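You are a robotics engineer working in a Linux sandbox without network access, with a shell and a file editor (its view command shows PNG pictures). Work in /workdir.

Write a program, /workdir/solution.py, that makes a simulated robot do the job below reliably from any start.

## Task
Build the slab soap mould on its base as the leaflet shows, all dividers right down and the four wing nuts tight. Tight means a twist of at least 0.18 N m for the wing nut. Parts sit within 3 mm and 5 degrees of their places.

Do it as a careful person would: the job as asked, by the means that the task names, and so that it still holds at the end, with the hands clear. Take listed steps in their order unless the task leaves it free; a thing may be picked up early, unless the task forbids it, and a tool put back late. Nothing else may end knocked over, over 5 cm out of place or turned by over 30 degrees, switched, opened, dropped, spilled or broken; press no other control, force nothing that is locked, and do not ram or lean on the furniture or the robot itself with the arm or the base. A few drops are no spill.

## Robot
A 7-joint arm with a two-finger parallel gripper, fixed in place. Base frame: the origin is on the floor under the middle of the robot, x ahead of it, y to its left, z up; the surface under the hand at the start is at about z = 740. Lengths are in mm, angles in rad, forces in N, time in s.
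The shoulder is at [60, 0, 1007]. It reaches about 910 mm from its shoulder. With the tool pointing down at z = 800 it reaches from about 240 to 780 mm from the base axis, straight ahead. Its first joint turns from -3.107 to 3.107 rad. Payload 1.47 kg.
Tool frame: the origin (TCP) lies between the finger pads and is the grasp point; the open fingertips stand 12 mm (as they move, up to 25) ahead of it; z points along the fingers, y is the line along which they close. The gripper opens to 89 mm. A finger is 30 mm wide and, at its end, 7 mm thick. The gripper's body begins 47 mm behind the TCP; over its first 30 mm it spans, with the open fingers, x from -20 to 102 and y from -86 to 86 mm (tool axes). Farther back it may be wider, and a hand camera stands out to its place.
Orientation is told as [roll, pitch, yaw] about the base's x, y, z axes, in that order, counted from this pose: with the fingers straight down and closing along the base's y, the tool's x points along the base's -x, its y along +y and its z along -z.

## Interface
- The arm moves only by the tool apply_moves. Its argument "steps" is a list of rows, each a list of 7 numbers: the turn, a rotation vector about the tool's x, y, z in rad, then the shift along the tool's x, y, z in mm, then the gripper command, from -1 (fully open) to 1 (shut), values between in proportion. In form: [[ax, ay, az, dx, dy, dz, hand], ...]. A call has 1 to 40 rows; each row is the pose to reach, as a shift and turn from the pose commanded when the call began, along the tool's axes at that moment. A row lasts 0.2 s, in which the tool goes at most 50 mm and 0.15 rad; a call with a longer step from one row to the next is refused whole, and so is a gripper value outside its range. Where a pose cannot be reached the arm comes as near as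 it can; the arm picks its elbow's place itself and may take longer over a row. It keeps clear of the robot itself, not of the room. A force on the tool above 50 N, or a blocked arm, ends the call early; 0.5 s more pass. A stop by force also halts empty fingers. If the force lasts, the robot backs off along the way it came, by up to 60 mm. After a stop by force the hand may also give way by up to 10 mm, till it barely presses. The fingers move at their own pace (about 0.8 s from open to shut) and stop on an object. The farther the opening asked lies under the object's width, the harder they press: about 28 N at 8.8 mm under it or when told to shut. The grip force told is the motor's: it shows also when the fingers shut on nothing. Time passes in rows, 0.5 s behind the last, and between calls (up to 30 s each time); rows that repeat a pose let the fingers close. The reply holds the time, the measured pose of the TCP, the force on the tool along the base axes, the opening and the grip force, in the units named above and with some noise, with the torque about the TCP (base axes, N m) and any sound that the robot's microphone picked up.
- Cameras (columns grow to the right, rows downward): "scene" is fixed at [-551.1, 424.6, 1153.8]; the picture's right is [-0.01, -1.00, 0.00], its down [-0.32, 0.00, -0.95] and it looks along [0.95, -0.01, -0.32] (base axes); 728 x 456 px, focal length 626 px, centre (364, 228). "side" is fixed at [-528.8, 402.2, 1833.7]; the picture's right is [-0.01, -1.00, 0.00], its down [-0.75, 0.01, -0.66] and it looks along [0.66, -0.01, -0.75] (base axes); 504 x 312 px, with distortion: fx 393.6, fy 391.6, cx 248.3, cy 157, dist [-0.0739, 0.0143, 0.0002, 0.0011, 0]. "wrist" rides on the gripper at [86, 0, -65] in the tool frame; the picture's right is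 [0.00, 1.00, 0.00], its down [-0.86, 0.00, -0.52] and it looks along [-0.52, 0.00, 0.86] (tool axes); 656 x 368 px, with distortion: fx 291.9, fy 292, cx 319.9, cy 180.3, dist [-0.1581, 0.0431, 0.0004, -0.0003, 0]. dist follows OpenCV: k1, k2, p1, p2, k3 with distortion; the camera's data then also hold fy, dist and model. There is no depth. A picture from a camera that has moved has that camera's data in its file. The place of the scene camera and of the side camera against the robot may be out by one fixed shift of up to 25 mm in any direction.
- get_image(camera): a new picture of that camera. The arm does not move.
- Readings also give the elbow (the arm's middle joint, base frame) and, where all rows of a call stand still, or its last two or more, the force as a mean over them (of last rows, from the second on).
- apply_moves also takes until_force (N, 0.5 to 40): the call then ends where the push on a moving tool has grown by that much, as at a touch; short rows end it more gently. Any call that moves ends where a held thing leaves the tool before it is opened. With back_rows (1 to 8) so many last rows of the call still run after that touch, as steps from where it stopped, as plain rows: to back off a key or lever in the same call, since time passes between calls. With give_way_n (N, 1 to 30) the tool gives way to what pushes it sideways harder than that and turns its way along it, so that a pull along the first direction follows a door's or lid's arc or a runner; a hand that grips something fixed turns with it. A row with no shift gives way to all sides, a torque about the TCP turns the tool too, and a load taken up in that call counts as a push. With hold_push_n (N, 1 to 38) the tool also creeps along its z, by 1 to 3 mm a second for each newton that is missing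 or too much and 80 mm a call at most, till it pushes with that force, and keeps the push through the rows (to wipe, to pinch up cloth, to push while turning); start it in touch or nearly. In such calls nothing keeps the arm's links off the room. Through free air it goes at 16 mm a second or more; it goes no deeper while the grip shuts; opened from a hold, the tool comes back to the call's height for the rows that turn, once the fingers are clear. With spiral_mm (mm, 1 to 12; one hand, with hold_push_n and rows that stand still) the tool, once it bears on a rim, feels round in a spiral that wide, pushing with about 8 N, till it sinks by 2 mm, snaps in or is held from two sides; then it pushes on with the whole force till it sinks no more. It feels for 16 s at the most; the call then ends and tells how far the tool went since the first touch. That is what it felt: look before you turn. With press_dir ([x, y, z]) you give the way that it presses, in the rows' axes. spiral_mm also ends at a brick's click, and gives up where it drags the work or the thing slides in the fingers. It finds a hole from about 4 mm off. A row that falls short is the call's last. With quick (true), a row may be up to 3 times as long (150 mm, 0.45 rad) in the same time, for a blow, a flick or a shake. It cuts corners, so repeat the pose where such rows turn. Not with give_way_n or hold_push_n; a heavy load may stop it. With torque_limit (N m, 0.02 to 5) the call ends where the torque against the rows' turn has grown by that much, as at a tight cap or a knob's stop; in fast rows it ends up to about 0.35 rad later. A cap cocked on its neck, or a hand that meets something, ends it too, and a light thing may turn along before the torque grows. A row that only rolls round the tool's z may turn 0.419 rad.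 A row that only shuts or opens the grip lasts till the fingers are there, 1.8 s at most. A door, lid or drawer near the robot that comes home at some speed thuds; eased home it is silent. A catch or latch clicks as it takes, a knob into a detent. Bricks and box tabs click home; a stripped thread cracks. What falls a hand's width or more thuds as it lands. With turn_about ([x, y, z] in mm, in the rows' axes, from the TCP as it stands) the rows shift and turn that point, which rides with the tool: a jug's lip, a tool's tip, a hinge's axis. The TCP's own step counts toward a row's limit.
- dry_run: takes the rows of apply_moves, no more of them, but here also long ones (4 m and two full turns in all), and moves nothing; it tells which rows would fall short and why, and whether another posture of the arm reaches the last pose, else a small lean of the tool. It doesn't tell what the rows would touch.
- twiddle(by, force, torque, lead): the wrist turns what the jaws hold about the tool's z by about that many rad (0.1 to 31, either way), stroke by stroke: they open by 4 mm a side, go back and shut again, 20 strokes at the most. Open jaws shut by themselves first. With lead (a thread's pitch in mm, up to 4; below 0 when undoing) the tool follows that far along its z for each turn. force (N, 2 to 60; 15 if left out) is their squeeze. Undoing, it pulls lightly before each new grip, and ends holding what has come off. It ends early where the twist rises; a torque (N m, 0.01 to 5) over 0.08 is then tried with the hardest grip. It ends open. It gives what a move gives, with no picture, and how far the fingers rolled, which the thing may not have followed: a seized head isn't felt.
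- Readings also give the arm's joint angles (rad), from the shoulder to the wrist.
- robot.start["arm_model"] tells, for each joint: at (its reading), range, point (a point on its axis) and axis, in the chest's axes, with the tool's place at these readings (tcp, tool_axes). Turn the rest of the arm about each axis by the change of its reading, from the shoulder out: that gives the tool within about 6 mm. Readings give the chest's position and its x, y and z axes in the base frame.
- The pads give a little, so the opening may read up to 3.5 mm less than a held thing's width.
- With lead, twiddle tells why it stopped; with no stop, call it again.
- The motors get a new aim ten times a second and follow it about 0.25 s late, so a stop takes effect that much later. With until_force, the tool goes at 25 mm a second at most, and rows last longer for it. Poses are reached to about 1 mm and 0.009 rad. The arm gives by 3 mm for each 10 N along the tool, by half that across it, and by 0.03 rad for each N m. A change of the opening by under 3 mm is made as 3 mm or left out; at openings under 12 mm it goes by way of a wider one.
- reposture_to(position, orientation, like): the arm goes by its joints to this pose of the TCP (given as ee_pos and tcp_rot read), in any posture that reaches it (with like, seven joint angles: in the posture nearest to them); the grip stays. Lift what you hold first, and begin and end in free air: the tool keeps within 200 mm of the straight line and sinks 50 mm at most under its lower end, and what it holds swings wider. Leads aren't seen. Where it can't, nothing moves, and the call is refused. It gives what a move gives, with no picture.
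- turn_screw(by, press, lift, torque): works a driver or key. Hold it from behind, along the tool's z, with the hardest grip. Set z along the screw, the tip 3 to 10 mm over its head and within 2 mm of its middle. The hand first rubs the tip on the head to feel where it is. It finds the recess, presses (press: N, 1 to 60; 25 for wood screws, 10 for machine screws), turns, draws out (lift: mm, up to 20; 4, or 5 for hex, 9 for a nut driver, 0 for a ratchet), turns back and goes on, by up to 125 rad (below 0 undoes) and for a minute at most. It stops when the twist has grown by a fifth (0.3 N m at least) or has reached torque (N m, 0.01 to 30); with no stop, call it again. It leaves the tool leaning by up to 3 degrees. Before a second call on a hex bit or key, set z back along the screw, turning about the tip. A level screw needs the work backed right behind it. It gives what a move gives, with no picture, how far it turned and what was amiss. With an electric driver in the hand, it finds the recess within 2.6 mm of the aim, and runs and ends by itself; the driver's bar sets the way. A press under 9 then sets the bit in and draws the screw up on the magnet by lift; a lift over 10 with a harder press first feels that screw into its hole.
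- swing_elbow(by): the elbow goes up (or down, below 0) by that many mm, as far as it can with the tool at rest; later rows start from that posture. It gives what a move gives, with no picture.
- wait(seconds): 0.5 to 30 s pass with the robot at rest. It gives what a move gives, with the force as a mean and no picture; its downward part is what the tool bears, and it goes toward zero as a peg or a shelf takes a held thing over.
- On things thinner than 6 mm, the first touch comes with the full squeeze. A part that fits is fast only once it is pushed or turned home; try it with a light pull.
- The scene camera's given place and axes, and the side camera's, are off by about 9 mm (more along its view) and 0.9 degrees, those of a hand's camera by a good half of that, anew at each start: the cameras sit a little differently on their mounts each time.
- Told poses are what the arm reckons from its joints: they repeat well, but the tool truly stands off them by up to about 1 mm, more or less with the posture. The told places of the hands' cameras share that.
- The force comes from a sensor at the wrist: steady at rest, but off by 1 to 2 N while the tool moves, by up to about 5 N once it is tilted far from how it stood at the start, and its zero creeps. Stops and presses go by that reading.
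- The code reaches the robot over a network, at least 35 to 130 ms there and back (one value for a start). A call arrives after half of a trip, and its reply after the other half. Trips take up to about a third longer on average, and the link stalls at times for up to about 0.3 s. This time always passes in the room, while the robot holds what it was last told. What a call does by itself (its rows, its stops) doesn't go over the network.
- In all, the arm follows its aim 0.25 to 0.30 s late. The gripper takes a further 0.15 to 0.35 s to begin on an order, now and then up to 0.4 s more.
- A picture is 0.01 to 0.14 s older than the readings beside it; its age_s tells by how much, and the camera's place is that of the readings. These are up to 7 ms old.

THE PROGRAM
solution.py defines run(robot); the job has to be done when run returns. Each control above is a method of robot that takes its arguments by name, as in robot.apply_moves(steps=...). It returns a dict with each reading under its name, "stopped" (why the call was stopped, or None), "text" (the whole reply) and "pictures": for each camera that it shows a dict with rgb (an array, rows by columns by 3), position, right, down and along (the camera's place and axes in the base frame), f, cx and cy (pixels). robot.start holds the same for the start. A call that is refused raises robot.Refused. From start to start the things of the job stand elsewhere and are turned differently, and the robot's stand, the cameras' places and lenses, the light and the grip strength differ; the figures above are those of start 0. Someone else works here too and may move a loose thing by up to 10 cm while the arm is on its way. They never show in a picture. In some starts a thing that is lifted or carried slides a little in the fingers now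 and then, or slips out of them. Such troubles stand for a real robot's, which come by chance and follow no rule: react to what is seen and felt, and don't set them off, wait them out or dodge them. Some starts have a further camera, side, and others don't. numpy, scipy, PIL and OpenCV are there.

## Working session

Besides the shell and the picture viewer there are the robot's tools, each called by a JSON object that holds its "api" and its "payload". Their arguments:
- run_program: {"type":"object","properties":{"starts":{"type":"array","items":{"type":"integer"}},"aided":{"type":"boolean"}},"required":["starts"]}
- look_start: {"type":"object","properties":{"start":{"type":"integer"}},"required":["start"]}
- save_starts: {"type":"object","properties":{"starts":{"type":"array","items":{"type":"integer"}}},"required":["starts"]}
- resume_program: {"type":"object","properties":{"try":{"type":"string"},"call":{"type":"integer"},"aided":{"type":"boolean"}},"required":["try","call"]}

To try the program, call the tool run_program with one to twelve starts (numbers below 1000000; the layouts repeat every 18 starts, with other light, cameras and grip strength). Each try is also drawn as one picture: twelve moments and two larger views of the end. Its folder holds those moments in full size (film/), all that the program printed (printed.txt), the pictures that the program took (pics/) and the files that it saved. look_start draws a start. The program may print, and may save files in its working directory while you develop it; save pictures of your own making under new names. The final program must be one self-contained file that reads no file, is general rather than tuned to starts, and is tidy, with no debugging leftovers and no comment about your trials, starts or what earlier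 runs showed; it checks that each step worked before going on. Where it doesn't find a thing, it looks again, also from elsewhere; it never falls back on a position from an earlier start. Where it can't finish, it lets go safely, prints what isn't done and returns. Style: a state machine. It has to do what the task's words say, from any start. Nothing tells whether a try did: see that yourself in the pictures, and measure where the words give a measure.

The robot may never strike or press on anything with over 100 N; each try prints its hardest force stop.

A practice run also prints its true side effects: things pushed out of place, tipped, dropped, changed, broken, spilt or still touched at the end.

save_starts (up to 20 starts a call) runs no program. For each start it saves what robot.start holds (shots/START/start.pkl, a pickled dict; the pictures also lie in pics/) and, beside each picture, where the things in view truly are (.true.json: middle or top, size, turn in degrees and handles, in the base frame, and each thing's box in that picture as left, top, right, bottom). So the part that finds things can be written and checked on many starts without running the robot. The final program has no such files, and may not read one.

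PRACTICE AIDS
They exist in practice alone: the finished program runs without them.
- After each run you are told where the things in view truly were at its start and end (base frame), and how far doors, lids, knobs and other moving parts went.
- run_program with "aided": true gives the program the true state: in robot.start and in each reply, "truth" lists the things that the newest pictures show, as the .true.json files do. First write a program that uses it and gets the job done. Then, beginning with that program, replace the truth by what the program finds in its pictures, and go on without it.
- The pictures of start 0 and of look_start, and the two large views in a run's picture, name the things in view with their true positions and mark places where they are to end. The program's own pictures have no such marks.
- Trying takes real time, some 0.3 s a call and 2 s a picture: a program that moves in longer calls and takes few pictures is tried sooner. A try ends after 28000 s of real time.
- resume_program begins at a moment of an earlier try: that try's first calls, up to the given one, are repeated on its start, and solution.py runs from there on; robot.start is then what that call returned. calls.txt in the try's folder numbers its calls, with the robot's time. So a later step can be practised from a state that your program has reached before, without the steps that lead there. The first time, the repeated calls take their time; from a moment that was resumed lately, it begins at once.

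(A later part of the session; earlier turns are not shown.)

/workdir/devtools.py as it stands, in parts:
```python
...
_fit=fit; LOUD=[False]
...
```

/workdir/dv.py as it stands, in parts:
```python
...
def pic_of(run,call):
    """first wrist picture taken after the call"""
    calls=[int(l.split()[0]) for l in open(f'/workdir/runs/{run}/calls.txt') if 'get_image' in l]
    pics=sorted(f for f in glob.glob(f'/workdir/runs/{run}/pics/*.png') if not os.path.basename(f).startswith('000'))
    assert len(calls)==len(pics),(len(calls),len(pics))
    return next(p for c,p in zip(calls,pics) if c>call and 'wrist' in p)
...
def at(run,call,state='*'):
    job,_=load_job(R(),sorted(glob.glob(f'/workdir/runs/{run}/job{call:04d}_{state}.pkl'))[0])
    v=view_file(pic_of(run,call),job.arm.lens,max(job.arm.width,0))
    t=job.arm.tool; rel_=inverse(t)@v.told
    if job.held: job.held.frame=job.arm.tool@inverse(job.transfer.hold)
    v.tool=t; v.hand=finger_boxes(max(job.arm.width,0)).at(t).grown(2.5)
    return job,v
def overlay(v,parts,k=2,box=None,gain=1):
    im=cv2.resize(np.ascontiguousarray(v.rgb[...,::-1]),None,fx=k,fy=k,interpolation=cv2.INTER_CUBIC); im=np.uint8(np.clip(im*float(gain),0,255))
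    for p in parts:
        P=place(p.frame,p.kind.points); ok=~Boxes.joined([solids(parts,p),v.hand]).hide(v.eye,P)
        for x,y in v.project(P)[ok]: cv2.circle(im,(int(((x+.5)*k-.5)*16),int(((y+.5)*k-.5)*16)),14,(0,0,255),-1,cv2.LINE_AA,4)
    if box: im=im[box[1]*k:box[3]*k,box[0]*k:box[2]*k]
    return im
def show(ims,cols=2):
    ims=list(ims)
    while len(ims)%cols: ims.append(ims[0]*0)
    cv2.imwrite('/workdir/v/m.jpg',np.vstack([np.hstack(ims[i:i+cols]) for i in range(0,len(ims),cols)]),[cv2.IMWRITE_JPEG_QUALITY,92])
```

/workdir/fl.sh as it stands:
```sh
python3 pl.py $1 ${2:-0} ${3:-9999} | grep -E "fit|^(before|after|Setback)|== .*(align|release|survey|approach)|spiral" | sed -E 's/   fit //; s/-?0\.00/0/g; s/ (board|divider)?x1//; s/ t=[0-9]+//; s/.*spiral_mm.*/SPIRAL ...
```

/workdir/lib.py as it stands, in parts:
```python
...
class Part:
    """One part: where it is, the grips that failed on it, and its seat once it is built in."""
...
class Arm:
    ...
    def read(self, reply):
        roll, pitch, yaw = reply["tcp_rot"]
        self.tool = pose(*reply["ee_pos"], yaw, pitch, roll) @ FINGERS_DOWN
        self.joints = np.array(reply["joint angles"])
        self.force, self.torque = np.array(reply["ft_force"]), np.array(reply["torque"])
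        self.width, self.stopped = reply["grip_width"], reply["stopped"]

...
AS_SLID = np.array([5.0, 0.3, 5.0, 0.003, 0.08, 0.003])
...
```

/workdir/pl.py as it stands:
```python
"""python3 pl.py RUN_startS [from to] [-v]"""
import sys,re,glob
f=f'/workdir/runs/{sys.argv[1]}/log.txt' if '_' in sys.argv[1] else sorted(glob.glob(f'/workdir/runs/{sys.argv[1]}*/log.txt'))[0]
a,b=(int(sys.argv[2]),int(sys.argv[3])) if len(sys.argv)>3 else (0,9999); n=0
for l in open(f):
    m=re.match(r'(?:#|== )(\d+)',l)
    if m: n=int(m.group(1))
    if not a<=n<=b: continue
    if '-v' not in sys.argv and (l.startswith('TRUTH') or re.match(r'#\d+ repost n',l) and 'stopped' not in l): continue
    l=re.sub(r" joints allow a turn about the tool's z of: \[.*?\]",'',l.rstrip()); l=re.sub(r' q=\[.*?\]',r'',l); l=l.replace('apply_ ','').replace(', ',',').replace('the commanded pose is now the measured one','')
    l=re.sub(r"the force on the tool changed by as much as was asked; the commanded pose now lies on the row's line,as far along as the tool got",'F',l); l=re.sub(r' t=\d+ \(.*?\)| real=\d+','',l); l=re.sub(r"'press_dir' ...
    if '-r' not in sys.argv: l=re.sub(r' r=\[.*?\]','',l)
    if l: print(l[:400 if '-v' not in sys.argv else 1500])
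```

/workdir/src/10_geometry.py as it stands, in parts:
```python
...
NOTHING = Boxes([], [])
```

```bash
cd /workdir && python3 pl.py 029_start9 170 300 -r | cut -c1-200 | awk 'NR<34 || (NR>84 && NR<100)'; python3 pl.py 029_start9 272 282 -r | cut -c1-300
```

```text
#170 n=2  p=[290.5,462.0,870.0] r=[0.003,-0.01,-2.283] F=[0.6,0.0,-0.6] M=[-0.01,0.1,0.0] w=12.2 27.4
#171 n=3 {'until_force': 3} p=[290.6,461.5,862.0] r=[0.003,-0.01,-2.283] F=[0.6,0.0,-0.5] M=[-0.02,0.09,0.0] w=12.2 27.9
#172 n=1 {'until_force': 3} p=[290.8,461.6,861.5] r=[0.003,-0.012,-2.286] F=[1.1,0.0,0.2] M=[-0.01,0.16,0.0] w=12.2 27.8 stopped in row 1: F
#173 n=2  p=[294.3,462.3,869.9] r=[0.003,-0.012,-2.278] F=[0.8,-0.1,-0.5] M=[-0.01,0.13,0.0] w=12.2 27.7
#174 n=3 {'until_force': 3} p=[294.8,462.5,862.6] r=[0.005,-0.01,-2.279] F=[1.1,-0.4,0.7] M=[0.05,0.04,-0.05] w=12.2 28.0
#175 n=2 {'until_force': 3} p=[293.0,461.6,861.3] r=[0.005,-0.012,-2.283] F=[1.4,-0.1,0.5] M=[-0.05,0.17,-0.05] w=12.2 27.9 stopped in row 2: F
#176 n=2  p=[290.8,459.9,870.5] r=[0.005,-0.012,-2.267] F=[0.1,0.0,-0.3] M=[-0.02,0.03,-0.01] w=12.2 27.6
#177 n=3 {'until_force': 3} p=[290.8,459.9,862.4] r=[0.005,-0.012,-2.267] F=[0.7,-0.2,0.1] M=[0.01,0.12,0.0] w=12.2 27.7
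#178 n=1 {'until_force': 3} p=[290.7,460.0,861.3] r=[0.003,-0.01,-2.281] F=[0.5,-0.3,0.3] M=[-0.02,0.12,0.0] w=12.2 28.1 stopped in row 1: F
#179 n=2  p=[293.7,464.1,869.1] r=[0.004,-0.011,-2.258] F=[0.7,-0.3,-0.5] M=[0.02,0.11,-0.01] w=12.2 27.3
#180 n=3 {'until_force': 3} p=[293.9,464.5,863.6] r=[0.003,-0.007,-2.26] F=[0.6,-0.5,0.7] M=[0.11,0.03,-0.01] w=12.2 27.9
#181 n=2 {'until_force': 3} p=[294.2,464.2,860.3] r=[0.007,-0.004,-2.285] F=[0.1,0.6,2.2] M=[0.14,-0.14,0.01] w=12.2 27.8
#182 n=3  p=[293.1,460.0,868.1] r=[0.0,-0.019,-2.297] F=[0.5,0.1,-0.4] M=[-0.05,0.08,-0.01] w=12.2 27.8
#183 n=3 {'until_force': 3} p=[293.1,459.9,861.9] r=[0.002,-0.021,-2.297] F=[0.2,-0.4,2.1] M=[-0.12,0.12,0.01] w=12.2 27.9
#184 n=1 {'until_force': 3} p=[293.2,459.9,861.2] r=[0.004,-0.012,-2.295] F=[0.5,0.2,-0.2] M=[-0.05,0.07,-0.01] w=12.2 28.0 stopped in row 1: F
#185 n=2  p=[290.4,461.9,869.3] r=[0.0,-0.028,-2.295] F=[0.5,-0.1,-0.9] M=[-0.01,0.07,0.0] w=12.2 28.1
#186 n=3 {'until_force': 3} p=[290.2,462.2,862.5] r=[0.0,-0.028,-2.295] F=[0.4,-0.3,0.0] M=[0.03,0.04,-0.01] w=12.2 27.6
#187 n=1 {'until_force': 3} p=[291.1,461.9,860.0] r=[0.005,-0.019,-2.295] F=[0.4,-0.4,-0.1] M=[0.0,0.11,0.01] w=12.2 28.4 stopped in row 1: F
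#188 n=4  p=[291.4,462.6,879.3] r=[0.005,-0.019,-2.295] F=[0.4,-0.4,-0.7] M=[0.03,0.08,-0.01] w=12.2 27.9
== 188 align end board t=297
   fit end boardx1 0.87 [-0.16 0.16 -0.36 | -1 -1 -1]
   fit end boardx1 0.90 [0.49 0.14 -0.29 | -1 -11 -0]
   fit end boardx1 0.90 [0.04 0.02 0.11 | -0 -2 0]
   fit basex4 0.91 [0.26 -0.48 0.00 | -0 0 1]
   fit basex4 1.00 [0.00 0.00 0.00 | -0 -0 0]
   HELD end board true-model [ 2.8 -0.7 -4.2] tilt 2 0.7 SLID
== 190 enter end board t=298
#191 n=2  p=[291.5,460.7,869.4] r=[0.005,0.0,-2.295] F=[0.3,-0.3,-0.3] M=[0.03,0.04,0.0] w=12.2 28.1
#192 n=3 {'until_force': 3} p=[291.7,460.6,862.8] r=[0.007,0.001,-2.295] F=[0.4,0.0,-0.4] M=[-0.03,0.06,-0.01] w=12.2 28.0
#193 n=1 {'until_force': 3} p=[291.7,461.0,860.5] r=[0.002,-0.012,-2.286] F=[0.4,-0.4,-0.6] M=[0.04,0.07,0.01] w=12.2 27.9 stopped in row 1: F
#194 n=2  p=[292.3,460.6,870.7] r=[0.007,0.002,-2.293] F=[0.4,-0.3,-0.5] M=[0.03,0.07,-0.01] w=12.2 27.9
#195 n=3 {'until_force': 3} p=[292.3,460.6,863.0] r=[0.007,0.0,-2.293] F=[0.7,-0.1,-0.6] M=[-0.01,0.11,0.0] w=12.2 27.5
#196 n=1 {'until_force': 3} p=[292.0,460.3,860.8] r=[0.004,-0.003,-2.293] F=[0.7,0.0,0.2] M=[-0.05,0.16,0.01] w=12.2 28.1 stopped in row 1: F
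== 242 enter end board t=358
#243 n=3  p=[290.0,459.0,869.6] r=[0.009,0.044,-2.293] F=[0.5,-0.4,0.0] M=[0.03,0.08,0.0] w=12.2 27.9
#244 n=3 {'until_force': 3} p=[289.8,459.2,861.9] r=[0.009,0.042,-2.293] F=[0.8,0.1,0.2] M=[-0.04,0.14,0.01] w=12.2 27.6
#245 n=2 {'until_force': 3} p=[292.4,460.8,861.3] r=[0.0,0.035,-2.295] F=[0.7,-0.4,0.4] M=[-0.02,0.12,0.01] w=12.2 27.6 stopped in row 2: F
#246 n=2  p=[291.5,458.5,869.1] r=[0.005,0.045,-2.293] F=[0.2,-0.5,-0.3] M=[0.05,0.05,0.0] w=12.2 28.3
#247 n=3 {'until_force': 3} p=[291.4,458.6,861.9] r=[0.005,0.044,-2.293] F=[0.6,-0.7,0.4] M=[0.02,0.15,0.0] w=12.2 27.6 stopped in row 3: F
#248 n=2  p=[290.0,460.4,870.0] r=[0.004,0.045,-2.293] F=[0.5,0.0,-0.3] M=[-0.01,0.1,0.0] w=12.2 27.6
#249 n=3 {'until_force': 3} p=[289.8,459.9,862.3] r=[0.005,0.044,-2.295] F=[0.5,-0.2,-0.3] M=[0.01,0.08,0.0] w=12.2 27.8
#250 n=2 {'until_force': 3} p=[290.0,460.6,861.7] r=[0.005,0.044,-2.295] F=[0.3,-0.4,0.0] M=[0.05,0.06,0.0] w=12.2 28.3 stopped in row 2: F
#251 n=2  p=[290.3,458.3,868.8] r=[0.003,0.045,-2.304] F=[0.4,-0.4,-0.8] M=[0.04,0.08,0.0] w=12.2 27.9
#252 n=3 {'until_force': 3} p=[290.4,458.4,862.1] r=[0.005,0.045,-2.302] F=[0.1,-0.2,0.0] M=[0.02,0.02,0.0] w=12.2 28.0
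#253 n=1 {'until_force': 3} p=[290.1,459.3,861.7] r=[0.005,0.041,-2.293] F=[0.4,0.2,0.7] M=[-0.01,0.1,-0.01] w=12.2 27.7 stopped in row 1: F
#254 n=2  p=[292.0,461.1,869.7] r=[0.009,0.054,-2.313] F=[0.2,-0.6,-0.3] M=[0.07,0.04,0.01] w=12.2 27.4
#255 n=3 {'until_force': 3} p=[291.7,460.6,862.4] r=[0.009,0.054,-2.313] F=[0.7,-0.5,0.1] M=[0.05,0.13,0.0] w=12.2 27.8
#256 n=2 {'until_force': 3} p=[293.0,461.8,860.3] r=[0.003,0.042,-2.292] F=[0.8,0.5,1.4] M=[-0.05,0.1,0.0] w=12.2 28.2
#272 n=3  p=[289.5,457.8,869.2] r=[0.003,0.029,-2.29] F=[0.9,-0.3,-0.6] M=[0.01,0.15,0.0] w=12.2 27.6
#273 n=3 {'until_force': 3} p=[289.7,457.7,862.3] r=[0.004,0.03,-2.291] F=[1.0,-0.1,-0.4] M=[0.0,0.16,0.01] w=12.2 28.0
#274 n=1 {'until_force': 3} p=[288.9,458.7,860.1] r=[0.002,0.031,-2.29] F=[0.6,-0.2,1.6] M=[-0.07,0.12,0.02] w=12.2 28.2
#275 n=7 {'until_force': 2.5} p=[288.8,458.4,860.0] r=[0.002,0.035,-2.29] F=[0.5,0.1,0.9] M=[-0.07,0.11,0.01] w=12.2 27.9 stopped in row 3: F
#276 n=3  p=[293.0,462.1,869.2] r=[0.003,0.03,-2.29] F=[0.9,-0.3,-0.3] M=[0.03,0.13,0.0] w=12.2 28.3
#277 n=3 {'until_force': 3} p=[292.4,461.5,862.3] r=[0.003,0.028,-2.29] F=[0.6,-0.4,0.1] M=[0.03,0.1,0.01] w=12.2 28.2
#278 n=1 {'until_force': 3} p=[293.4,462.7,859.9] r=[0.008,0.041,-2.29] F=[0.4,-0.5,0.2] M=[0.05,0.07,0.01] w=12.2 27.5
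#279 n=7 {'until_force': 2.5} p=[293.3,462.6,849.5] r=[0.008,0.039,-2.29] F=[0.9,-0.1,0.1] M=[-0.01,0.14,-0.01] w=12.2 28.4
== 279 insert end board t=402
#280 n=16 {'until_force': 8} p=[293.3,462.7,811.6] r=[0.009,0.05,-2.29] F=[1.1,0.0,1.4] M=[0.05,0.11,0.01] w=12.2 27.8 stopped in row 16: F
#281 n=4 {'until_force': 14} p=[293.7,463.2,811.8] r=[0.005,0.045,-2.291] F=[0.4,-0.7,1.1] M=[0.0,0.1,0.0] w=12.2 27.8 stopped in row 4: F
#282 n=2 {'hold_push_n': 12,'spiral_mm': 2,} p=[293.4,462.9,811.3] r=[0.009,0.044,-2.285] F=[4.4,-1.7,8.0] M=[-0.07,0.07,-0.18] w=12.2 28.0 the tool went since the first touch: [-0.2,-0.2,-0.5]
```

```bash
cd /workdir && python3 pl.py 029_start4 132 150 -r | cut -c1-200;  python3 pl.py 029_start0 660 668 -r | cut -c1-200; python3 pl.py 029_start2 404 412 -r | cut -c1-200; python3 pl.py 029_start2 552 560 -r | cut -c1-200
```

```text
#132 n=16 {'until_force': 8} p=[528.3,414.3,810.4] r=[0.002,-0.002,0.784] F=[-0.5,0.0,0.3] M=[0.0,-0.06,0.01] w=12.0 23.4 stopped in row 16: F
== 132 release end board t=234
#133 n=2  p=[527.7,414.6,810.3] r=[0.002,-0.002,0.784] F=[-0.2,0.1,0.2] M=[-0.01,-0.04,0.01] w=23.1 0.0
#134 n=5  p=[527.9,414.1,875.7] r=[0.002,-0.004,0.786] F=[-0.1,0.3,0.0] M=[-0.04,-0.02,0.0] w=23.1 0.1
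   fit basex4 0.88 [-0.46 -0.19 0.00 | 0 0 -2]
   fit basex4 0.90 [0.00 -0.00 0.00 | 0 0 0]
== 136 choose end board t=239
== 136 approach end board t=239
#137 n=2  p=[527.9,414.2,875.3] r=[0.002,-0.002,0.786] F=[-0.2,0.4,0.0] M=[-0.06,-0.03,0.0] w=23.1 0.1
   fit end boardx1 0.93 [-0.12 0.51 -0.00 | 0 0 -1]
== 141 grasp end board t=246
#142 n=2  p=[140.6,629.1,827.3] r=[0.002,0.0,-2.367] F=[-0.1,-0.2,0.2] M=[0.03,-0.02,0.0] w=23.1 0.1
#143 n=8 {'until_force': 5} p=[140.6,629.0,789.3] r=[0.0,0.0,-2.367] F=[0.0,0.3,0.3] M=[-0.04,0.0,0.0] w=23.1 0.1
#144 n=2  p=[140.6,628.8,788.8] r=[0.002,0.0,-2.367] F=[-0.1,0.3,0.3] M=[-0.04,-0.01,0.0] w=12.0 23.4
#145 n=6  p=[140.5,628.8,839.8] r=[0.0,0.002,-2.367] F=[0.0,0.0,0.3] M=[0.0,-0.01,0.0] w=0.0 19.0 stopped in row 5: the held thing left the tool; 
Setback in grasp: the end board has left the fingers
== 145 recover end board t=252
#147 n=2  p=[140.4,628.6,839.3] r=[0.002,0.0,-2.367] F=[-0.2,0.1,0.0] M=[-0.02,-0.04,0.0] w=10.8 0.0
#148 n=11 {'until_force': 15} p=[140.5,629.0,940.8] r=[0.0,0.0,-2.365] F=[0.0,0.4,0.1] M=[-0.05,0.0,0.0] w=10.8 0.0
== 148 survey end board t=259
#149 n=2  p=[140.5,629.0,940.6] r=[0.002,0.0,-2.365] F=[0.0,0.4,0.1] M=[-0.05,0.0,0.0] w=88.4 0.1
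#660 n=2  p=[480.6,128.5,835.0] r=[-0.004,-0.344,0.784] F=[-0.4,-0.1,0.4] M=[0.0,-0.04,0.01] w=49.9 0.1
   nut L [483.  133.8] -47 0.84
== 663 choose wing nut t=1196
== 663 approach wing nut t=1196
#664 n=2  p=[446.2,121.3,812.5] r=[-0.001,0.541,-2.84] F=[-0.2,-0.1,0.8] M=[0.0,0.02,0.03] w=49.9 0.2
   nut L [483.  133.8] -47 0.58
== 667 grasp wing nut t=1202
#668 n=2  p=[474.2,126.0,806.0] r=[0.002,-0.175,0.747] F=[-0.4,-0.2,0.7] M=[0.01,-0.06,0.02] w=49.9 0.0
== 405 choose wing nut t=717
== 405 approach wing nut t=717
#406 n=2  p=[422.3,6.2,814.5] r=[0.0,0.541,-3.126] F=[-0.4,-0.2,-0.3] M=[0.02,-0.04,0.0] w=14.9 0.2
   nut U [463.41   7.46] 41 0.69
== 411 grasp wing nut t=726
#412 n=2  p=[463.2,7.6,813.7] r=[-0.002,0.002,0.712] F=[0.3,-0.4,0.1] M=[0.05,0.07,0.0] w=14.9 0.0
   nut L [491.76  65.09] -46 0.85
== 555 choose wing nut t=998
== 555 approach wing nut t=998
#556 n=2  p=[452.8,57.0,812.0] r=[-0.002,0.539,-2.997] F=[-0.2,-0.5,-0.1] M=[0.06,-0.02,0.02] w=49.6 0.1
   nut L [491.76  65.09] -46 0.59
== 559 grasp wing nut t=1004
#560 n=2  p=[483.6,57.0,805.7] r=[0.003,-0.175,0.772] F=[0.1,-0.8,0.2] M=[0.1,0.02,0.0] w=49.6 0.0
```

```bash
cd /workdir && python3 pl.py 029_start9 136 172 -r | cut -c1-200 ; for a in "0 668 672" "0 828 831" "2 412 415" "2 560 563" "2 734 737"; do set -- $a; python3 pl.py 029_start$1 $2 $3 -r | cut -c1-200; done
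```

```text
#136 n=2  p=[481.6,330.9,875.6] r=[0.004,0.002,0.84] F=[0.4,-0.2,0.0] M=[0.0,0.04,0.0] w=22.7 0.1
   fit end boardx1 0.90 [-1.06 0.16 -0.00 | -0 0 -0]
== 140 grasp end board t=239
#141 n=2  p=[108.3,667.8,827.8] r=[-0.002,0.001,-2.353] F=[0.6,0.4,0.2] M=[-0.05,0.08,-0.01] w=22.7 0.1
#142 n=8 {'until_force': 5} p=[108.7,668.3,790.3] r=[-0.002,0.0,-2.353] F=[0.8,0.0,0.1] M=[-0.01,0.11,0.01] w=22.7 0.1
#143 n=2  p=[108.7,668.4,790.2] r=[-0.002,0.0,-2.353] F=[0.9,-0.1,1.9] M=[-0.05,0.14,-0.01] w=12.2 27.5
#144 n=6  p=[108.2,667.6,854.0] r=[0.0,0.0,-2.354] F=[0.9,0.1,-0.8] M=[-0.04,0.16,0.0] w=12.2 28.0
== 144 carry end board t=246
== 147 align end board t=250
   fit end boardx1 0.60 [-0.26 -0.14 0.00 | 1 -0 -1]
   fit end boardx1 0.91 [-2.52 0.61 4.05 | -3 8 -3]
   fit end boardx1 0.91 [-0.05 0.02 0.11 | -0 -0 0]
   fit basex4 0.98 [0.11 -0.57 -0.00 | -0 0 1]
   fit basex4 1.00 [0.00 0.00 0.00 | -0 -0 0]
   HELD end board true-model [ 0.8 -0.3  0.3] tilt 0 0.1
== 149 enter end board t=251
#150 n=3  p=[291.9,461.9,869.0] r=[0.004,-0.009,-2.29] F=[0.7,0.3,-0.4] M=[-0.07,0.11,-0.01] w=12.2 27.9
#151 n=3 {'until_force': 3} p=[292.0,462.0,862.0] r=[0.004,-0.009,-2.29] F=[0.9,-0.1,-0.3] M=[-0.01,0.14,0.0] w=12.2 27.6
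#152 n=1 {'until_force': 3} p=[291.9,462.0,861.7] r=[0.004,-0.009,-2.29] F=[0.2,-0.5,0.1] M=[-0.04,0.11,0.01] w=12.2 27.7 stopped in row 1: F
#153 n=2  p=[292.3,461.3,870.2] r=[0.004,-0.007,-2.29] F=[0.5,0.1,-0.4] M=[-0.03,0.07,0.0] w=12.2 27.8
#154 n=3 {'until_force': 3} p=[292.3,461.8,862.3] r=[0.004,-0.007,-2.29] F=[0.3,0.0,-0.3] M=[-0.02,0.06,0.01] w=12.2 27.9
#155 n=1 {'until_force': 3} p=[293.4,460.8,861.6] r=[0.004,-0.009,-2.29] F=[0.7,-0.4,0.3] M=[-0.03,0.14,0.01] w=12.2 28.4 stopped in row 1: F
#156 n=2  p=[291.7,462.8,869.8] r=[0.004,-0.007,-2.29] F=[0.9,-0.2,-0.2] M=[0.0,0.14,-0.01] w=12.2 28.1
#157 n=3 {'until_force': 3} p=[291.6,462.7,862.8] r=[0.004,-0.007,-2.29] F=[0.8,0.0,-0.3] M=[-0.02,0.13,0.0] w=12.2 27.5
#158 n=2 {'until_force': 3} p=[291.5,462.5,861.7] r=[0.004,-0.009,-2.29] F=[-0.5,-0.9,0.4] M=[-0.06,0.03,-0.02] w=12.2 27.9 stopped in row 2: F
#159 n=2  p=[290.8,460.9,870.4] r=[0.004,-0.007,-2.29] F=[0.6,-0.3,-0.5] M=[0.02,0.1,0.0] w=12.2 28.5
#160 n=3 {'until_force': 3} p=[291.0,460.7,862.5] r=[0.004,-0.007,-2.29] F=[0.5,0.2,-0.2] M=[-0.06,0.07,0.0] w=12.2 27.8
#161 n=1 {'until_force': 3} p=[291.6,460.8,861.4] r=[0.004,-0.009,-2.29] F=[0.5,0.1,0.5] M=[-0.05,0.09,-0.01] w=12.2 27.8 stopped in row 1: F
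#162 n=2  p=[293.6,462.8,870.4] r=[0.004,-0.007,-2.29] F=[0.4,-0.2,-0.3] M=[0.0,0.07,-0.01] w=12.2 27.7
#163 n=3 {'until_force': 3} p=[293.7,463.2,862.8] r=[0.004,-0.007,-2.29] F=[0.6,0.3,0.0] M=[-0.06,0.09,-0.01] w=12.2 28.0
#164 n=2 {'until_force': 3} p=[292.8,462.2,861.9] r=[0.004,-0.005,-2.292] F=[1.0,-0.2,0.5] M=[0.02,0.02,-0.06] w=12.2 28.0 stopped in row 2: F
#165 n=2  p=[291.6,460.3,869.8] r=[0.003,-0.007,-2.283] F=[0.5,0.2,-0.6] M=[-0.05,0.08,0.0] w=12.2 27.9
#166 n=3 {'until_force': 3} p=[292.0,460.4,861.9] r=[0.003,-0.009,-2.283] F=[0.5,0.0,-0.3] M=[-0.03,0.07,0.0] w=12.2 28.1
#167 n=1 {'until_force': 3} p=[292.1,460.5,861.4] r=[0.004,-0.009,-2.292] F=[0.7,-0.2,0.6] M=[-0.02,0.12,0.0] w=12.2 28.8 stopped in row 1: F
#168 n=2  p=[292.2,463.4,869.9] r=[0.003,-0.01,-2.283] F=[0.5,-0.2,-0.3] M=[0.0,0.07,0.0] w=12.2 28.0
#169 n=3 {'until_force': 3} p=[292.2,463.4,863.2] r=[0.003,-0.009,-2.283] F=[-0.2,-0.9,0.2] M=[0.04,0.01,0.01] w=12.2 27.8 stopped in row 3: F
#170 n=2  p=[290.5,462.0,870.0] r=[0.003,-0.01,-2.283] F=[0.6,0.0,-0.6] M=[-0.01,0.1,0.0] w=12.2 27.4
#171 n=3 {'until_force': 3} p=[290.6,461.5,862.0] r=[0.003,-0.01,-2.283] F=[0.6,0.0,-0.5] M=[-0.02,0.09,0.0] w=12.2 27.9
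#172 n=1 {'until_force': 3} p=[290.8,461.6,861.5] r=[0.003,-0.012,-2.286] F=[1.1,0.0,0.2] M=[-0.01,0.16,0.0] w=12.2 27.8 stopped in row 1: F
#668 n=2  p=[474.2,126.0,806.0] r=[0.002,-0.175,0.747] F=[-0.4,-0.2,0.7] M=[0.01,-0.06,0.02] w=49.9 0.0
#669 n=8 {'until_force': 5} p=[474.6,126.4,768.1] r=[0.002,-0.176,0.747] F=[-0.4,-0.1,0.5] M=[-0.01,-0.04,0.02] w=49.9 0.2
#670 n=2  p=[475.9,126.5,770.9] r=[0.002,-0.18,0.747] F=[-0.5,-0.7,5.2] M=[0.11,-0.02,0.04] w=25.6 28.0
Setback in grasp: the fingers missed the wing nut
== 670 recover wing nut t=1207
#672 n=2  p=[475.6,126.5,771.1] r=[0.003,-0.18,0.747] F=[-0.5,0.0,0.4] M=[0.01,-0.06,0.02] w=36.4 0.1
#828 n=2  p=[431.8,146.0,805.9] r=[0.005,-0.175,0.813] F=[-0.5,-0.6,0.0] M=[0.09,-0.06,0.03] w=50.4 0.1
#829 n=8 {'until_force': 5} p=[432.2,146.3,767.9] r=[0.003,-0.176,0.813] F=[-0.4,-0.4,0.5] M=[0.05,-0.04,0.03] w=50.4 0.1
#830 n=2  p=[433.4,145.8,771.1] r=[-0.002,-0.178,0.813] F=[-0.3,-1.3,6.7] M=[0.1,0.01,0.03] w=25.6 27.7
Setback in grasp: the fingers missed the wing nut
== 830 recover wing nut t=1490
#412 n=2  p=[463.2,7.6,813.7] r=[-0.002,0.002,0.712] F=[0.3,-0.4,0.1] M=[0.05,0.07,0.0] w=14.9 0.0
#413 n=8 {'until_force': 5} p=[463.6,7.7,775.2] r=[-0.002,0.002,0.712] F=[-0.1,-0.5,-0.2] M=[0.07,0.0,0.0] w=14.9 0.2
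#414 n=2  p=[463.3,7.6,775.5] r=[-0.002,0.0,0.712] F=[-0.1,-0.7,-0.1] M=[0.09,0.0,0.0] w=0.0 19.9
Setback in grasp: the fingers missed the wing nut
== 414 recover wing nut t=731
#560 n=2  p=[483.6,57.0,805.7] r=[0.003,-0.175,0.772] F=[0.1,-0.8,0.2] M=[0.1,0.02,0.0] w=49.6 0.0
#561 n=8 {'until_force': 5} p=[483.5,56.8,768.4] r=[0.003,-0.175,0.772] F=[0.0,-0.6,-0.3] M=[0.08,0.01,-0.01] w=49.6 0.1
#562 n=2  p=[485.2,56.0,772.1] r=[0.0,-0.178,0.768] F=[-1.1,-1.9,7.6] M=[0.17,0.05,0.01] w=25.1 23.9
Setback in grasp: the fingers missed the wing nut
== 562 recover wing nut t=1009
#734 n=2  p=[476.5,39.9,805.4] r=[0.001,-0.171,0.913] F=[-0.2,-0.8,-0.6] M=[0.12,-0.03,-0.01] w=49.6 0.0
#735 n=8 {'until_force': 5} p=[476.3,40.1,767.8] r=[0.001,-0.171,0.913] F=[-0.3,-0.9,0.1] M=[0.11,-0.01,0.01] w=49.6 0.1
#736 n=2  p=[477.3,40.7,772.1] r=[-0.005,-0.18,0.918] F=[-3.3,0.4,9.0] M=[0.07,-0.07,0.01] w=25.1 23.5
Setback in grasp: the fingers missed the wing nut
== 736 recover wing nut t=1348
```

```bash
cd /workdir && cat > q20.py <<'E'
exec(open('dv.py').read())
job,v=at('029_start9',147,'align'); p=job.held
a=overlay(v,[p],3,(170,0,490,368))
q=Part(p.kind,p.frame); _fit([q],[v],NOTHING,AS_SLID)
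b=overlay(v,[q],3,(170,0,490,368))
show([a,b])
E
python3 q20.py; python3 pl.py 029_start2 414 416 -v | grep -o "TRUTH.*" | grep -o "('wing nut[^)]*)"; grep -E "^#.*w=[0-4]\.[0-9] [12]" runs/029_start2/log.txt | grep -o "w=[0-9.]* [0-9.]*" | tail -60 | tr '\n' ';'
```

```text
('wing nut',[486.0,92.0,750.0],29.0,0)
('wing nut',[511.0,-39.0,748.0],-129.0,90)
('wing nut',[423.0,197.0,837.0],-93.0,0)
w=4.0 21.9;w=4.0 21.9;w=4.0 22.0;w=4.0 21.3;w=4.0 22.0;w=4.0 21.1;w=4.0 21.8;w=4.0 21.5;w=4.0 22.1;w=4.0 22.4;w=4.0 22.6;w=4.0 21.9;w=4.0 21.8;w=4.0 22.0;w=4.0 22.0;w=4.0 22.0;w=4.0 22.5;w=4.0 21.8;w=4.0 21.3;w=4.0 22.1;w=4.0 21.8;w=4.0 22.0;w=4.0 22.1;w=4.0 21.6;w=4.0 21.7;w=4.0 21.8;w=4.0 21.6;w=4.0 22.1;w=4.0 21.9;w=4.0 22.2;w=4.0 21.9;w=4.0 22.1;w=4.0 22.1;w=4.0 22.3;w=3.7 21.7;w=3.7 21.1;w=3.7 21.8;w=3.7 21.3;w=3.7 21.6;w=3.7 21.9;w=3.7 21.7;w=3.7 22.6;w=0.0 19.9;w=3.7 21.6;w=3.7 21.3;w=3.7 21.9;w=3.7 22.3;w=3.7 21.6;w=3.7 22.2;w=3.7 21.6;w=3.7 21.6;w=3.7 21.7;w=3.7 21.7;w=3.7 21.6;w=3.7 21.7;w=3.7 21.1;w=3.7 21.6;w=3.7 22.0;w=3.7 22.0;w=3.7 22.2;
```

View /workdir/v/m.jpg

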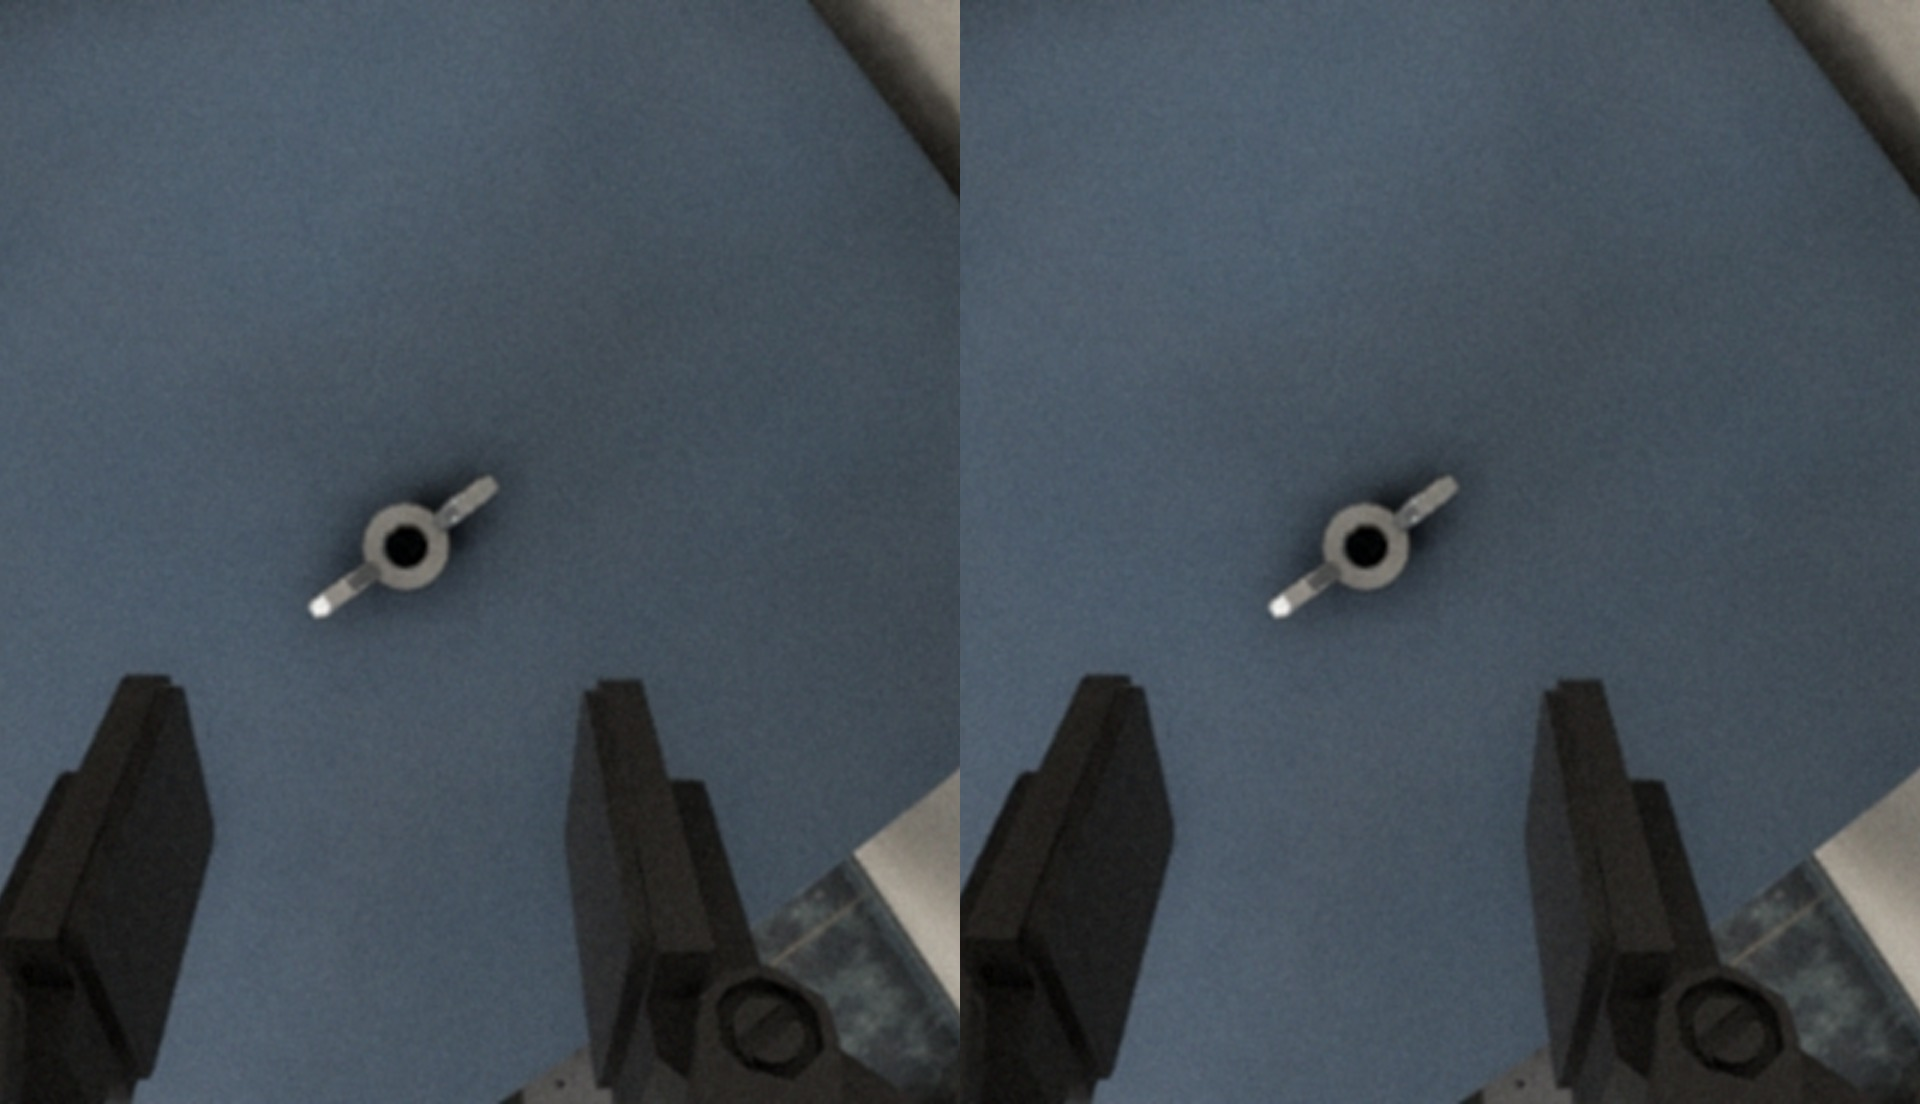

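```bash
cd /workdir && ls runs/029_start9/pics/*.png | xargs -n1 basename | tr '\n' ' ' | cut -c1-2500; echo; grep -c get_image runs/029_start9/calls.txt; grep get_image runs/029_start9/calls.txt | sed -n 15,30p; du -sh runs; df -h /workdir | tail -1
```

```text
000_scene.png 000_side.png 000_wrist.png 001_scene.png 011_wrist.png 016_wrist.png 020_wrist.png 025_wrist.png 030_wrist.png 033_wrist.png 038_wrist.png 043_wrist.png 048_wrist.png 051_wrist.png 055_wrist.png 058_wrist.png 062_wrist.png 065_wrist.png 070_wrist.png 080_wrist.png 1003_wrist.png 1009_wrist.png 1026_wrist.png 1032_wrist.png 1041_wrist.png 1108_wrist.png 110_wrist.png 1114_wrist.png 1129_wrist.png 1135_wrist.png 1145_wrist.png 114_wrist.png 123_wrist.png 134_wrist.png 140_wrist.png 149_wrist.png 159_wrist.png 164_wrist.png 174_wrist.png 219_wrist.png 274_wrist.png 322_scene.png 335_wrist.png 339_wrist.png 342_wrist.png 345_wrist.png 348_wrist.png 351_wrist.png 355_wrist.png 358_wrist.png 362_wrist.png 365_wrist.png 371_wrist.png 380_wrist.png 434_wrist.png 491_wrist.png 547_scene.png 560_wrist.png 563_wrist.png 566_wrist.png 569_wrist.png 573_wrist.png 577_wrist.png 581_wrist.png 584_wrist.png 587_wrist.png 590_wrist.png 596_wrist.png 605_wrist.png 614_wrist.png 619_wrist.png 629_wrist.png 655_wrist.png 660_wrist.png 669_wrist.png 687_wrist.png 692_wrist.png 702_wrist.png 711_wrist.png 716_wrist.png 725_wrist.png 734_wrist.png 741_wrist.png 750_wrist.png 759_wrist.png 766_wrist.png 774_wrist.png 784_wrist.png 790_wrist.png 800_wrist.png 809_wrist.png 814_wrist.png 823_wrist.png 832_wrist.png 838_wrist.png 843_wrist.png 851_wrist.png 919_wrist.png 926_wrist.png 935_wrist.png 

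97
55 99.4 s get_image
59 112.3 s get_image
67 125.0 s get_image
92 162.0 s get_image
96 167.7 s get_image
104 178.9 s get_image
113 195.1 s get_image
118 202.4 s get_image
126 215.8 s get_image
135 230.0 s get_image
140 238.8 s get_image
149 251.3 s get_image
190 298.1 s get_image
242 357.8 s get_image
286 446.7 s get_image
299 470.1 s get_image
3.7G	runs
/dev/vda        252G  5.1G   77G   7% /
```

```bash
cd /workdir && sed -i "s/if not os.path.basename(f).startswith('000'))/if not os.path.basename(f).startswith('000')); pics.sort(key=lambda f:int(os.path.basename(f).split('_')[0]))/" dv.py && sed -i 's/,3,(170,0,490,368))/,4,(230,0,430,250))/' q20.py && python3 q20.py
```

```text
(no output)
```

View /workdir/v/m.jpg

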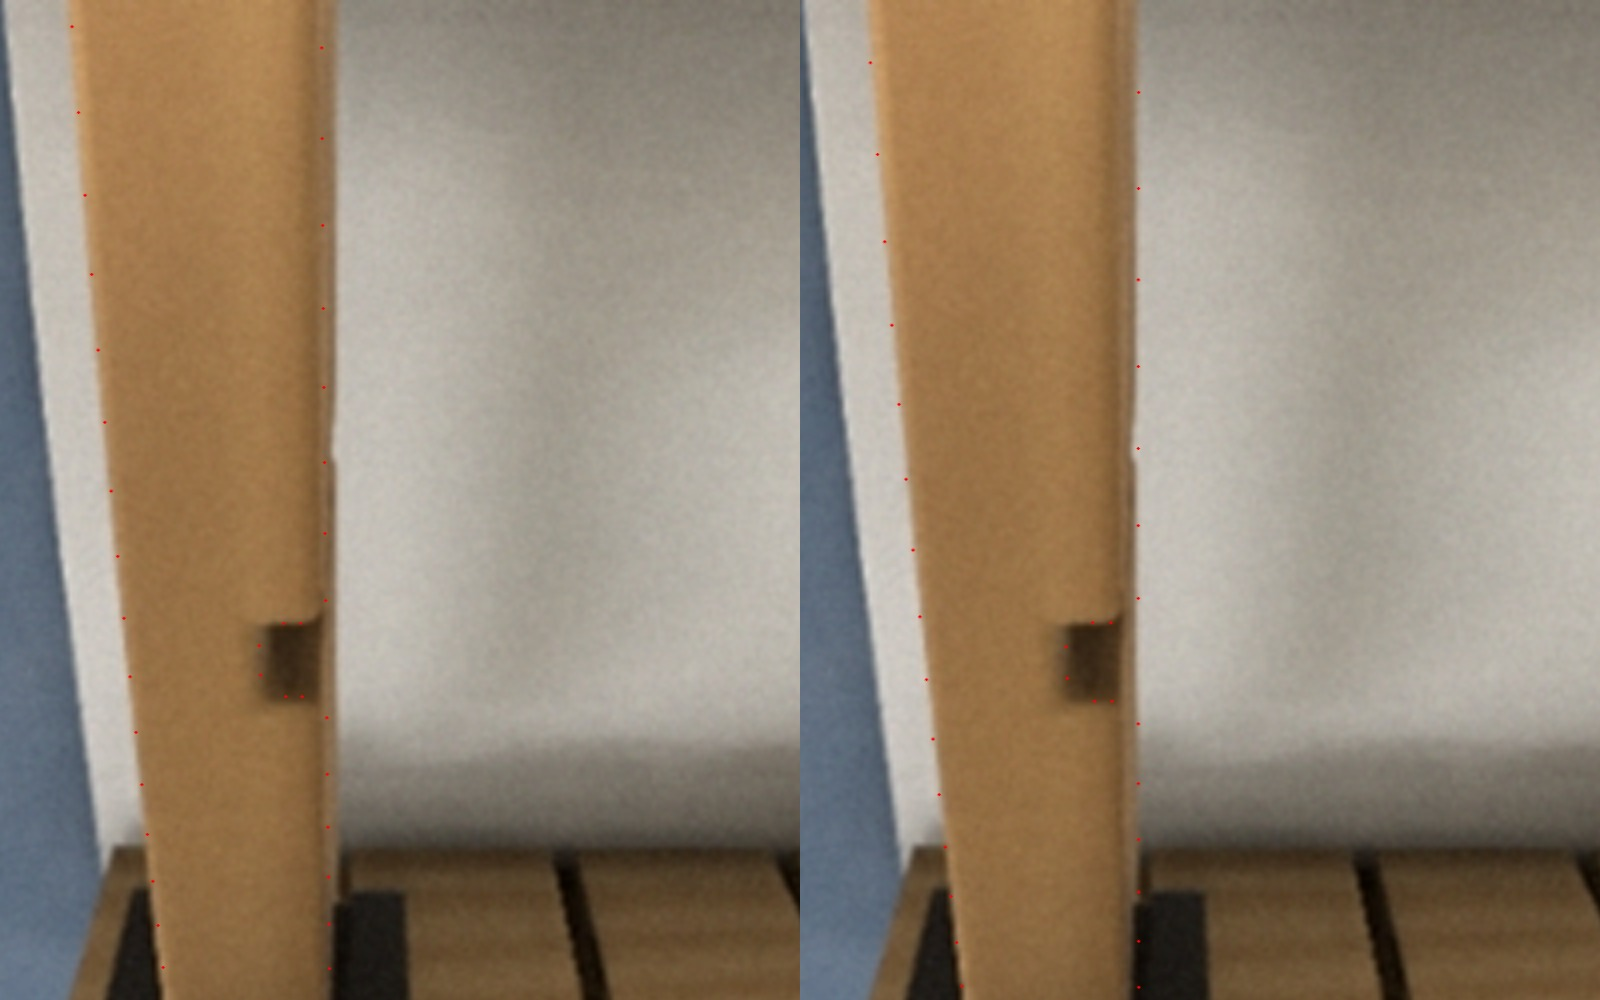

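```bash
cd /workdir && for s in 4 0 2; do grep HELD runs/029_start$s/log.txt | sed 's/   HELD //; s/true-model//' | tr '\n' ';'; echo; echo; done; bash fl.sh 029_start4 60 420 | sed -E 's/basex[0-9]+ [0-9.]+ \[-?0 -?0 -?0 \| -?0 -?0 -?0\]; //g'
```

```text
side board  [ 1.6  0.6 -0.2] tilt 0 0.3 ;side board  [-0.8 -0.1 -0.9] tilt 0 0.2 ;end board  [ 0.9 -1.1  0.7] tilt 0 0.1 ;end board  [-0.4  0.9 -0.3] tilt 0 0.1 ;long divider  [ 1.8 -0.7 -0.9] tilt 0 0.1 ;long divider  [ 2.7  0.  -0.4] tilt 0 0.1 SLID;cross divider  [ 0.8 -0.2 -0.4] tilt 0 0.1 ;cross divider  [-0.1 -1.1 -0.7] tilt 0 0.0 ;cross divider  [-0.3 -1.1 -0.9] tilt 0 0.2 ;cross divider  [-0.4 -1.1 -0.2] tilt 0 0.0 ;clamp bar  [-0.3 -1.1  0.7] tilt 0 0.1 ;clamp bar  [ 0.5 -1.4  0.3] tilt 0 0.2 ;wing nut  [ 0.1 -0.4  0.6] tilt 0 0.0 ;wing nut  [ 234.8 -136.9  -37.1] tilt 0 0.3 SLID;wing nut  [ 1.  -0.7 -2.7] tilt 0 0.3 SLID;wing nut  [-0.3 -0.1  1.2] tilt 0 0.2 ;

side board  [-1.1  0.4  0. ] tilt 0 0.2 ;side board  [-0.4  0.4 -0.2] tilt 0 0.3 ;end board  [-0.6 -0.3 -0.2] tilt 0 0.2 ;end board  [ 0.1  0.3 -0.1] tilt 0 0.2 ;long divider  [-0.2  0.1  0.9] tilt 0 0.1 ;long divider  [ 0.3 -0.5  0.4] tilt 0 0.2 ;cross divider  [1.  0.2 0.1] tilt 0 0.2 ;cross divider  [-0.2  0.  -0. ] tilt 0 0.1 ;cross divider  [ 0.6 -0.5  0.1] tilt 0 0.1 ;cross divider  [ 0.4 -0.2  0. ] tilt 0 0.1 ;clamp bar  [-0.1  0.1 -0.9] tilt 0 0.2 ;clamp bar  [0.3 0.1 0.1] tilt 0 0.1 ;wing nut  [0.1 0.3 0.3] tilt 0 0.2 ;wing nut  [-0.9 -0.  -0.2] tilt 0 0.1 ;wing nut  [-0.3  0.   0.5] tilt 0 0.2 ;

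side board  [-0.7 -0.4 -0.7] tilt 1 0.3 ;side board  [0.2 0.6 0.4] tilt 0 0.3 ;end board  [-1.5  0.  -0.2] tilt 0 0.2 ;end board  [-0.1 -0.6 -0.1] tilt 0 0.1 ;long divider  [ 0.1 -0.3  0.6] tilt 0 0.2 ;long divider  [ 0.8 -0.8  0.7] tilt 0 0.3 ;cross divider  [ 0.2 -0.9 -0.5] tilt 0 0.2 ;cross divider  [ 0.9  0.  -0.4] tilt 0 0.2 ;cross divider  [-1.1 -0.2  0.5] tilt 0 0.3 ;cross divider  [-2.  -0.2  0.8] tilt 0 0.3 ;clamp bar  [-1.1 -0.1 -0.2] tilt 0 0.4 ;clamp bar  [-1.9  0.3  0.5] tilt 0 0.1 ;wing nut  [-0.7 -0.3  0.1] tilt 0 0.2 ;wing nut  [-0.  -0.2 -0.1] tilt 0 0.1 ;wing nut  [-1.2 -1.4 -0.8] tilt 0 0.4 ;

ALIGN; side 0.96 [0.41 -0.30 -0.04 | 2 0 -2]; side 0.96 [0.40 -0.30 -0.06 | 2 0 -2]; side 0.96 [-0.01 0 -0.01 | 0 0 -0]; basex1 1.00 [0.09 -0.06 0 | 0 -0 -1]; RELEASE; basex2 1.00 [0.43 0.18 0 | 0 0 1]; 
== 76 approach side board; side 1.00 [0.35 0.66 0 | 0 0 -1]; ALIGN; side 0.98 [-0.18 -0.21 0.28 | 1 0 0]; side 0.98 [-0.21 -0.21 0.31 | 1 1 0]; side 0.98 [0 0 0 | 0 0 -0]; basex2 0.96 [-0.74 -0.41 0 | -0 0 4]; RELEASE; basex3 0.97 [0.62 0.50 0 | -0 0 -2]; 
== 114 approach end board; end 0.90 [-0.27 0.97 0 | -0 0 -0]; ALIGN; end 0.82 [0.70 -0.07 -0.01 | 0 1 1]; end 0.80 [-0.09 -0.06 0.02 | 0 16 1]; end 0.78 [-0.10 0 -0.05 | 0 5 0]; basex3 0.86 [0.27 0.25 0 | 0 0 -3]; RELEASE; basex4 0.88 [-0.46 -0.19 0 | 0 0 -2]; 
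== 136 approach end board; end 0.93 [-0.12 0.51 0 | 0 0 -1]; Setback in grasp: the end board has left the fingers; == 148 survey end board; 
== 182 approach end board; end 0.96 [0.57 1.13 0 | -0 0 0]; ALIGN; end 0.82 [-0.67 0.05 0.36 | -0 1 -0]; end 0.92 [-0.82 0.13 1.73 | -1 -15 1]; end 0.89 [0.03 0.03 0.08 | -0 -1 1]; basex4 0.85 [0.64 0.57 0 | -0 0 2]; RELEASE; basex5 0.84 [-0.38 -0.11 0 | -0 -0 1]; 
== 203 approach long divider; long 1.00 [-0.65 0.36 0 | -0 -0 -1]; ALIGN; long 0.80 [-0.94 -0.17 -0.01 | 1 -0 -1]; long 0.80 [-1.76 -0.06 3.38 | 0 -11 -0]; long 0.80 [0.01 -0.01 0.04 | 0 -1 -0]; basex5 0.78 [0.01 0.01 0 | 0 -0 3]; RELEASE; basex6 0.78 [0.02 0.07 0 | 0 -0 2]; 
== 226 approach long divider; long 1.00 [-0.81 0.11 0 | -0 -0 -1]; ALIGN; long 0.80 [-0.34 -0.19 0 | 1 -0 -1]; long 0.88 [1.13 -0.24 -1.14 | 1 -18 -0]; long 0.76 [0.06 -0.03 0.07 | 0 -2 -1]; basex6 0.85 [0.06 -0.14 0 | -0 -0 -1]; RELEASE; basex7 0.72 [0.44 0.15 0 | -0 0 3]; 
== 249 approach cross divider; cross 1.00 [0.43 -0.39 0 | -0 -0 -3]; ALIGN; cross 0.96 [0.58 0.27 -0.02 | -1 0 -0]; cross 0.96 [0.64 0.16 -2.12 | -1 -12 -1]; cross 0.96 [-0.01 0.01 -0.01 | -0 0 0]; basex7 0.51 [-0.07 -0.12 0 | -0 0 -5]; basex7 0.91 [-0.01 0 0 | 0 0 -0]; RELEASE; basex8 0.59 [-0.58 -0.16 0 | 0 0 -1]; 
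== 288 approach cross divider; cross 1.00 [0.20 -0.21 0 | -0 -0 -0]; ALIGN; cross 0.96 [0.49 0.18 -0.01 | -1 0 1]; cross 1.00 [0.50 0.09 -1.42 | -0 -5 0]; cross 1.00 [0 0.01 -0.02 | -0 0 0]; basex8 0.63 [-0.60 0.20 0 | 0 -0 -0]; RELEASE; basex9 0.60 [-0.18 0.75 0 | 0 0 2]; 
== 310 approach cross divider; cross 1.00 [0.59 -0.39 0 | -0 0 -2]; ALIGN; cross 1.00 [-0.04 0.18 -0.01 | -1 1 1]; cross 1.00 [-0.16 0.11 -1.60 | -0 4 1]; cross 1.00 [0 0.02 -0.04 | -0 0 1]; basex9 0.64 [0.23 -0.14 0 | 0 -0 1]; RELEASE; basex10 0.69 [0.97 0.37 0 | 0 -0 -4]; 
== 333 approach cross divider; cross 1.00 [1.06 -0.35 0 | -0 0 -1]; ALIGN; cross 1.00 [-0.32 0.16 -0.01 | -1 0 1]; cross 0.96 [-0.36 0.11 -1.65 | -1 22 1]; cross 0.96 [0 0.01 -0.02 | -0 1 0]; basex10 0.78 [1.01 -0.21 0 | 0 0 -2]; RELEASE; basex11 0.77 [0.55 -0.07 0 | 0 0 -1]; 
== 356 approach clamp bar; clamp barx1 0.86 [0.37 -0.95 0 | 0 0 -0]; ALIGN; clamp barx1 0.83 [0 -0.16 -0.20 | 0 -1 2]; clamp barx1 0.84 [0 -0.15 -0.20 | 0 -2 2]; clamp barx1 0.84 [0 0 0 | -0 -0 0]; basex11 0.83 [-0.16 0.05 0 | 0 0 1]; basex11 0.98 [-0.01 0 0 | 0 0 -0]; RELEASE; basex12 0.78 [0.16 -0.16 0 | 0 0 -3]; 
== 395 approach side board; basex12 0.72 [0.54 0.21 0 | 0 0 2]; basex12 0.87 [1.45 -1.13 0 | 0 -0 -6]; 
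== 408 approach clamp bar; clamp barx1 0.97 [0.64 -0.52 0 | 0 -0 -1]; ALIGN; clamp barx1 0.88 [0 -0.08 -0.26 | 0 -2 1]; clamp barx1 0.88 [0 -0.10 -0.15 | 0 -5 1]; clamp barx1 0.88 [0 0 -0.01 | 0 -0 0]; basex12 0.88 [0 -0.71 0 | -0 0 -2]; 
```

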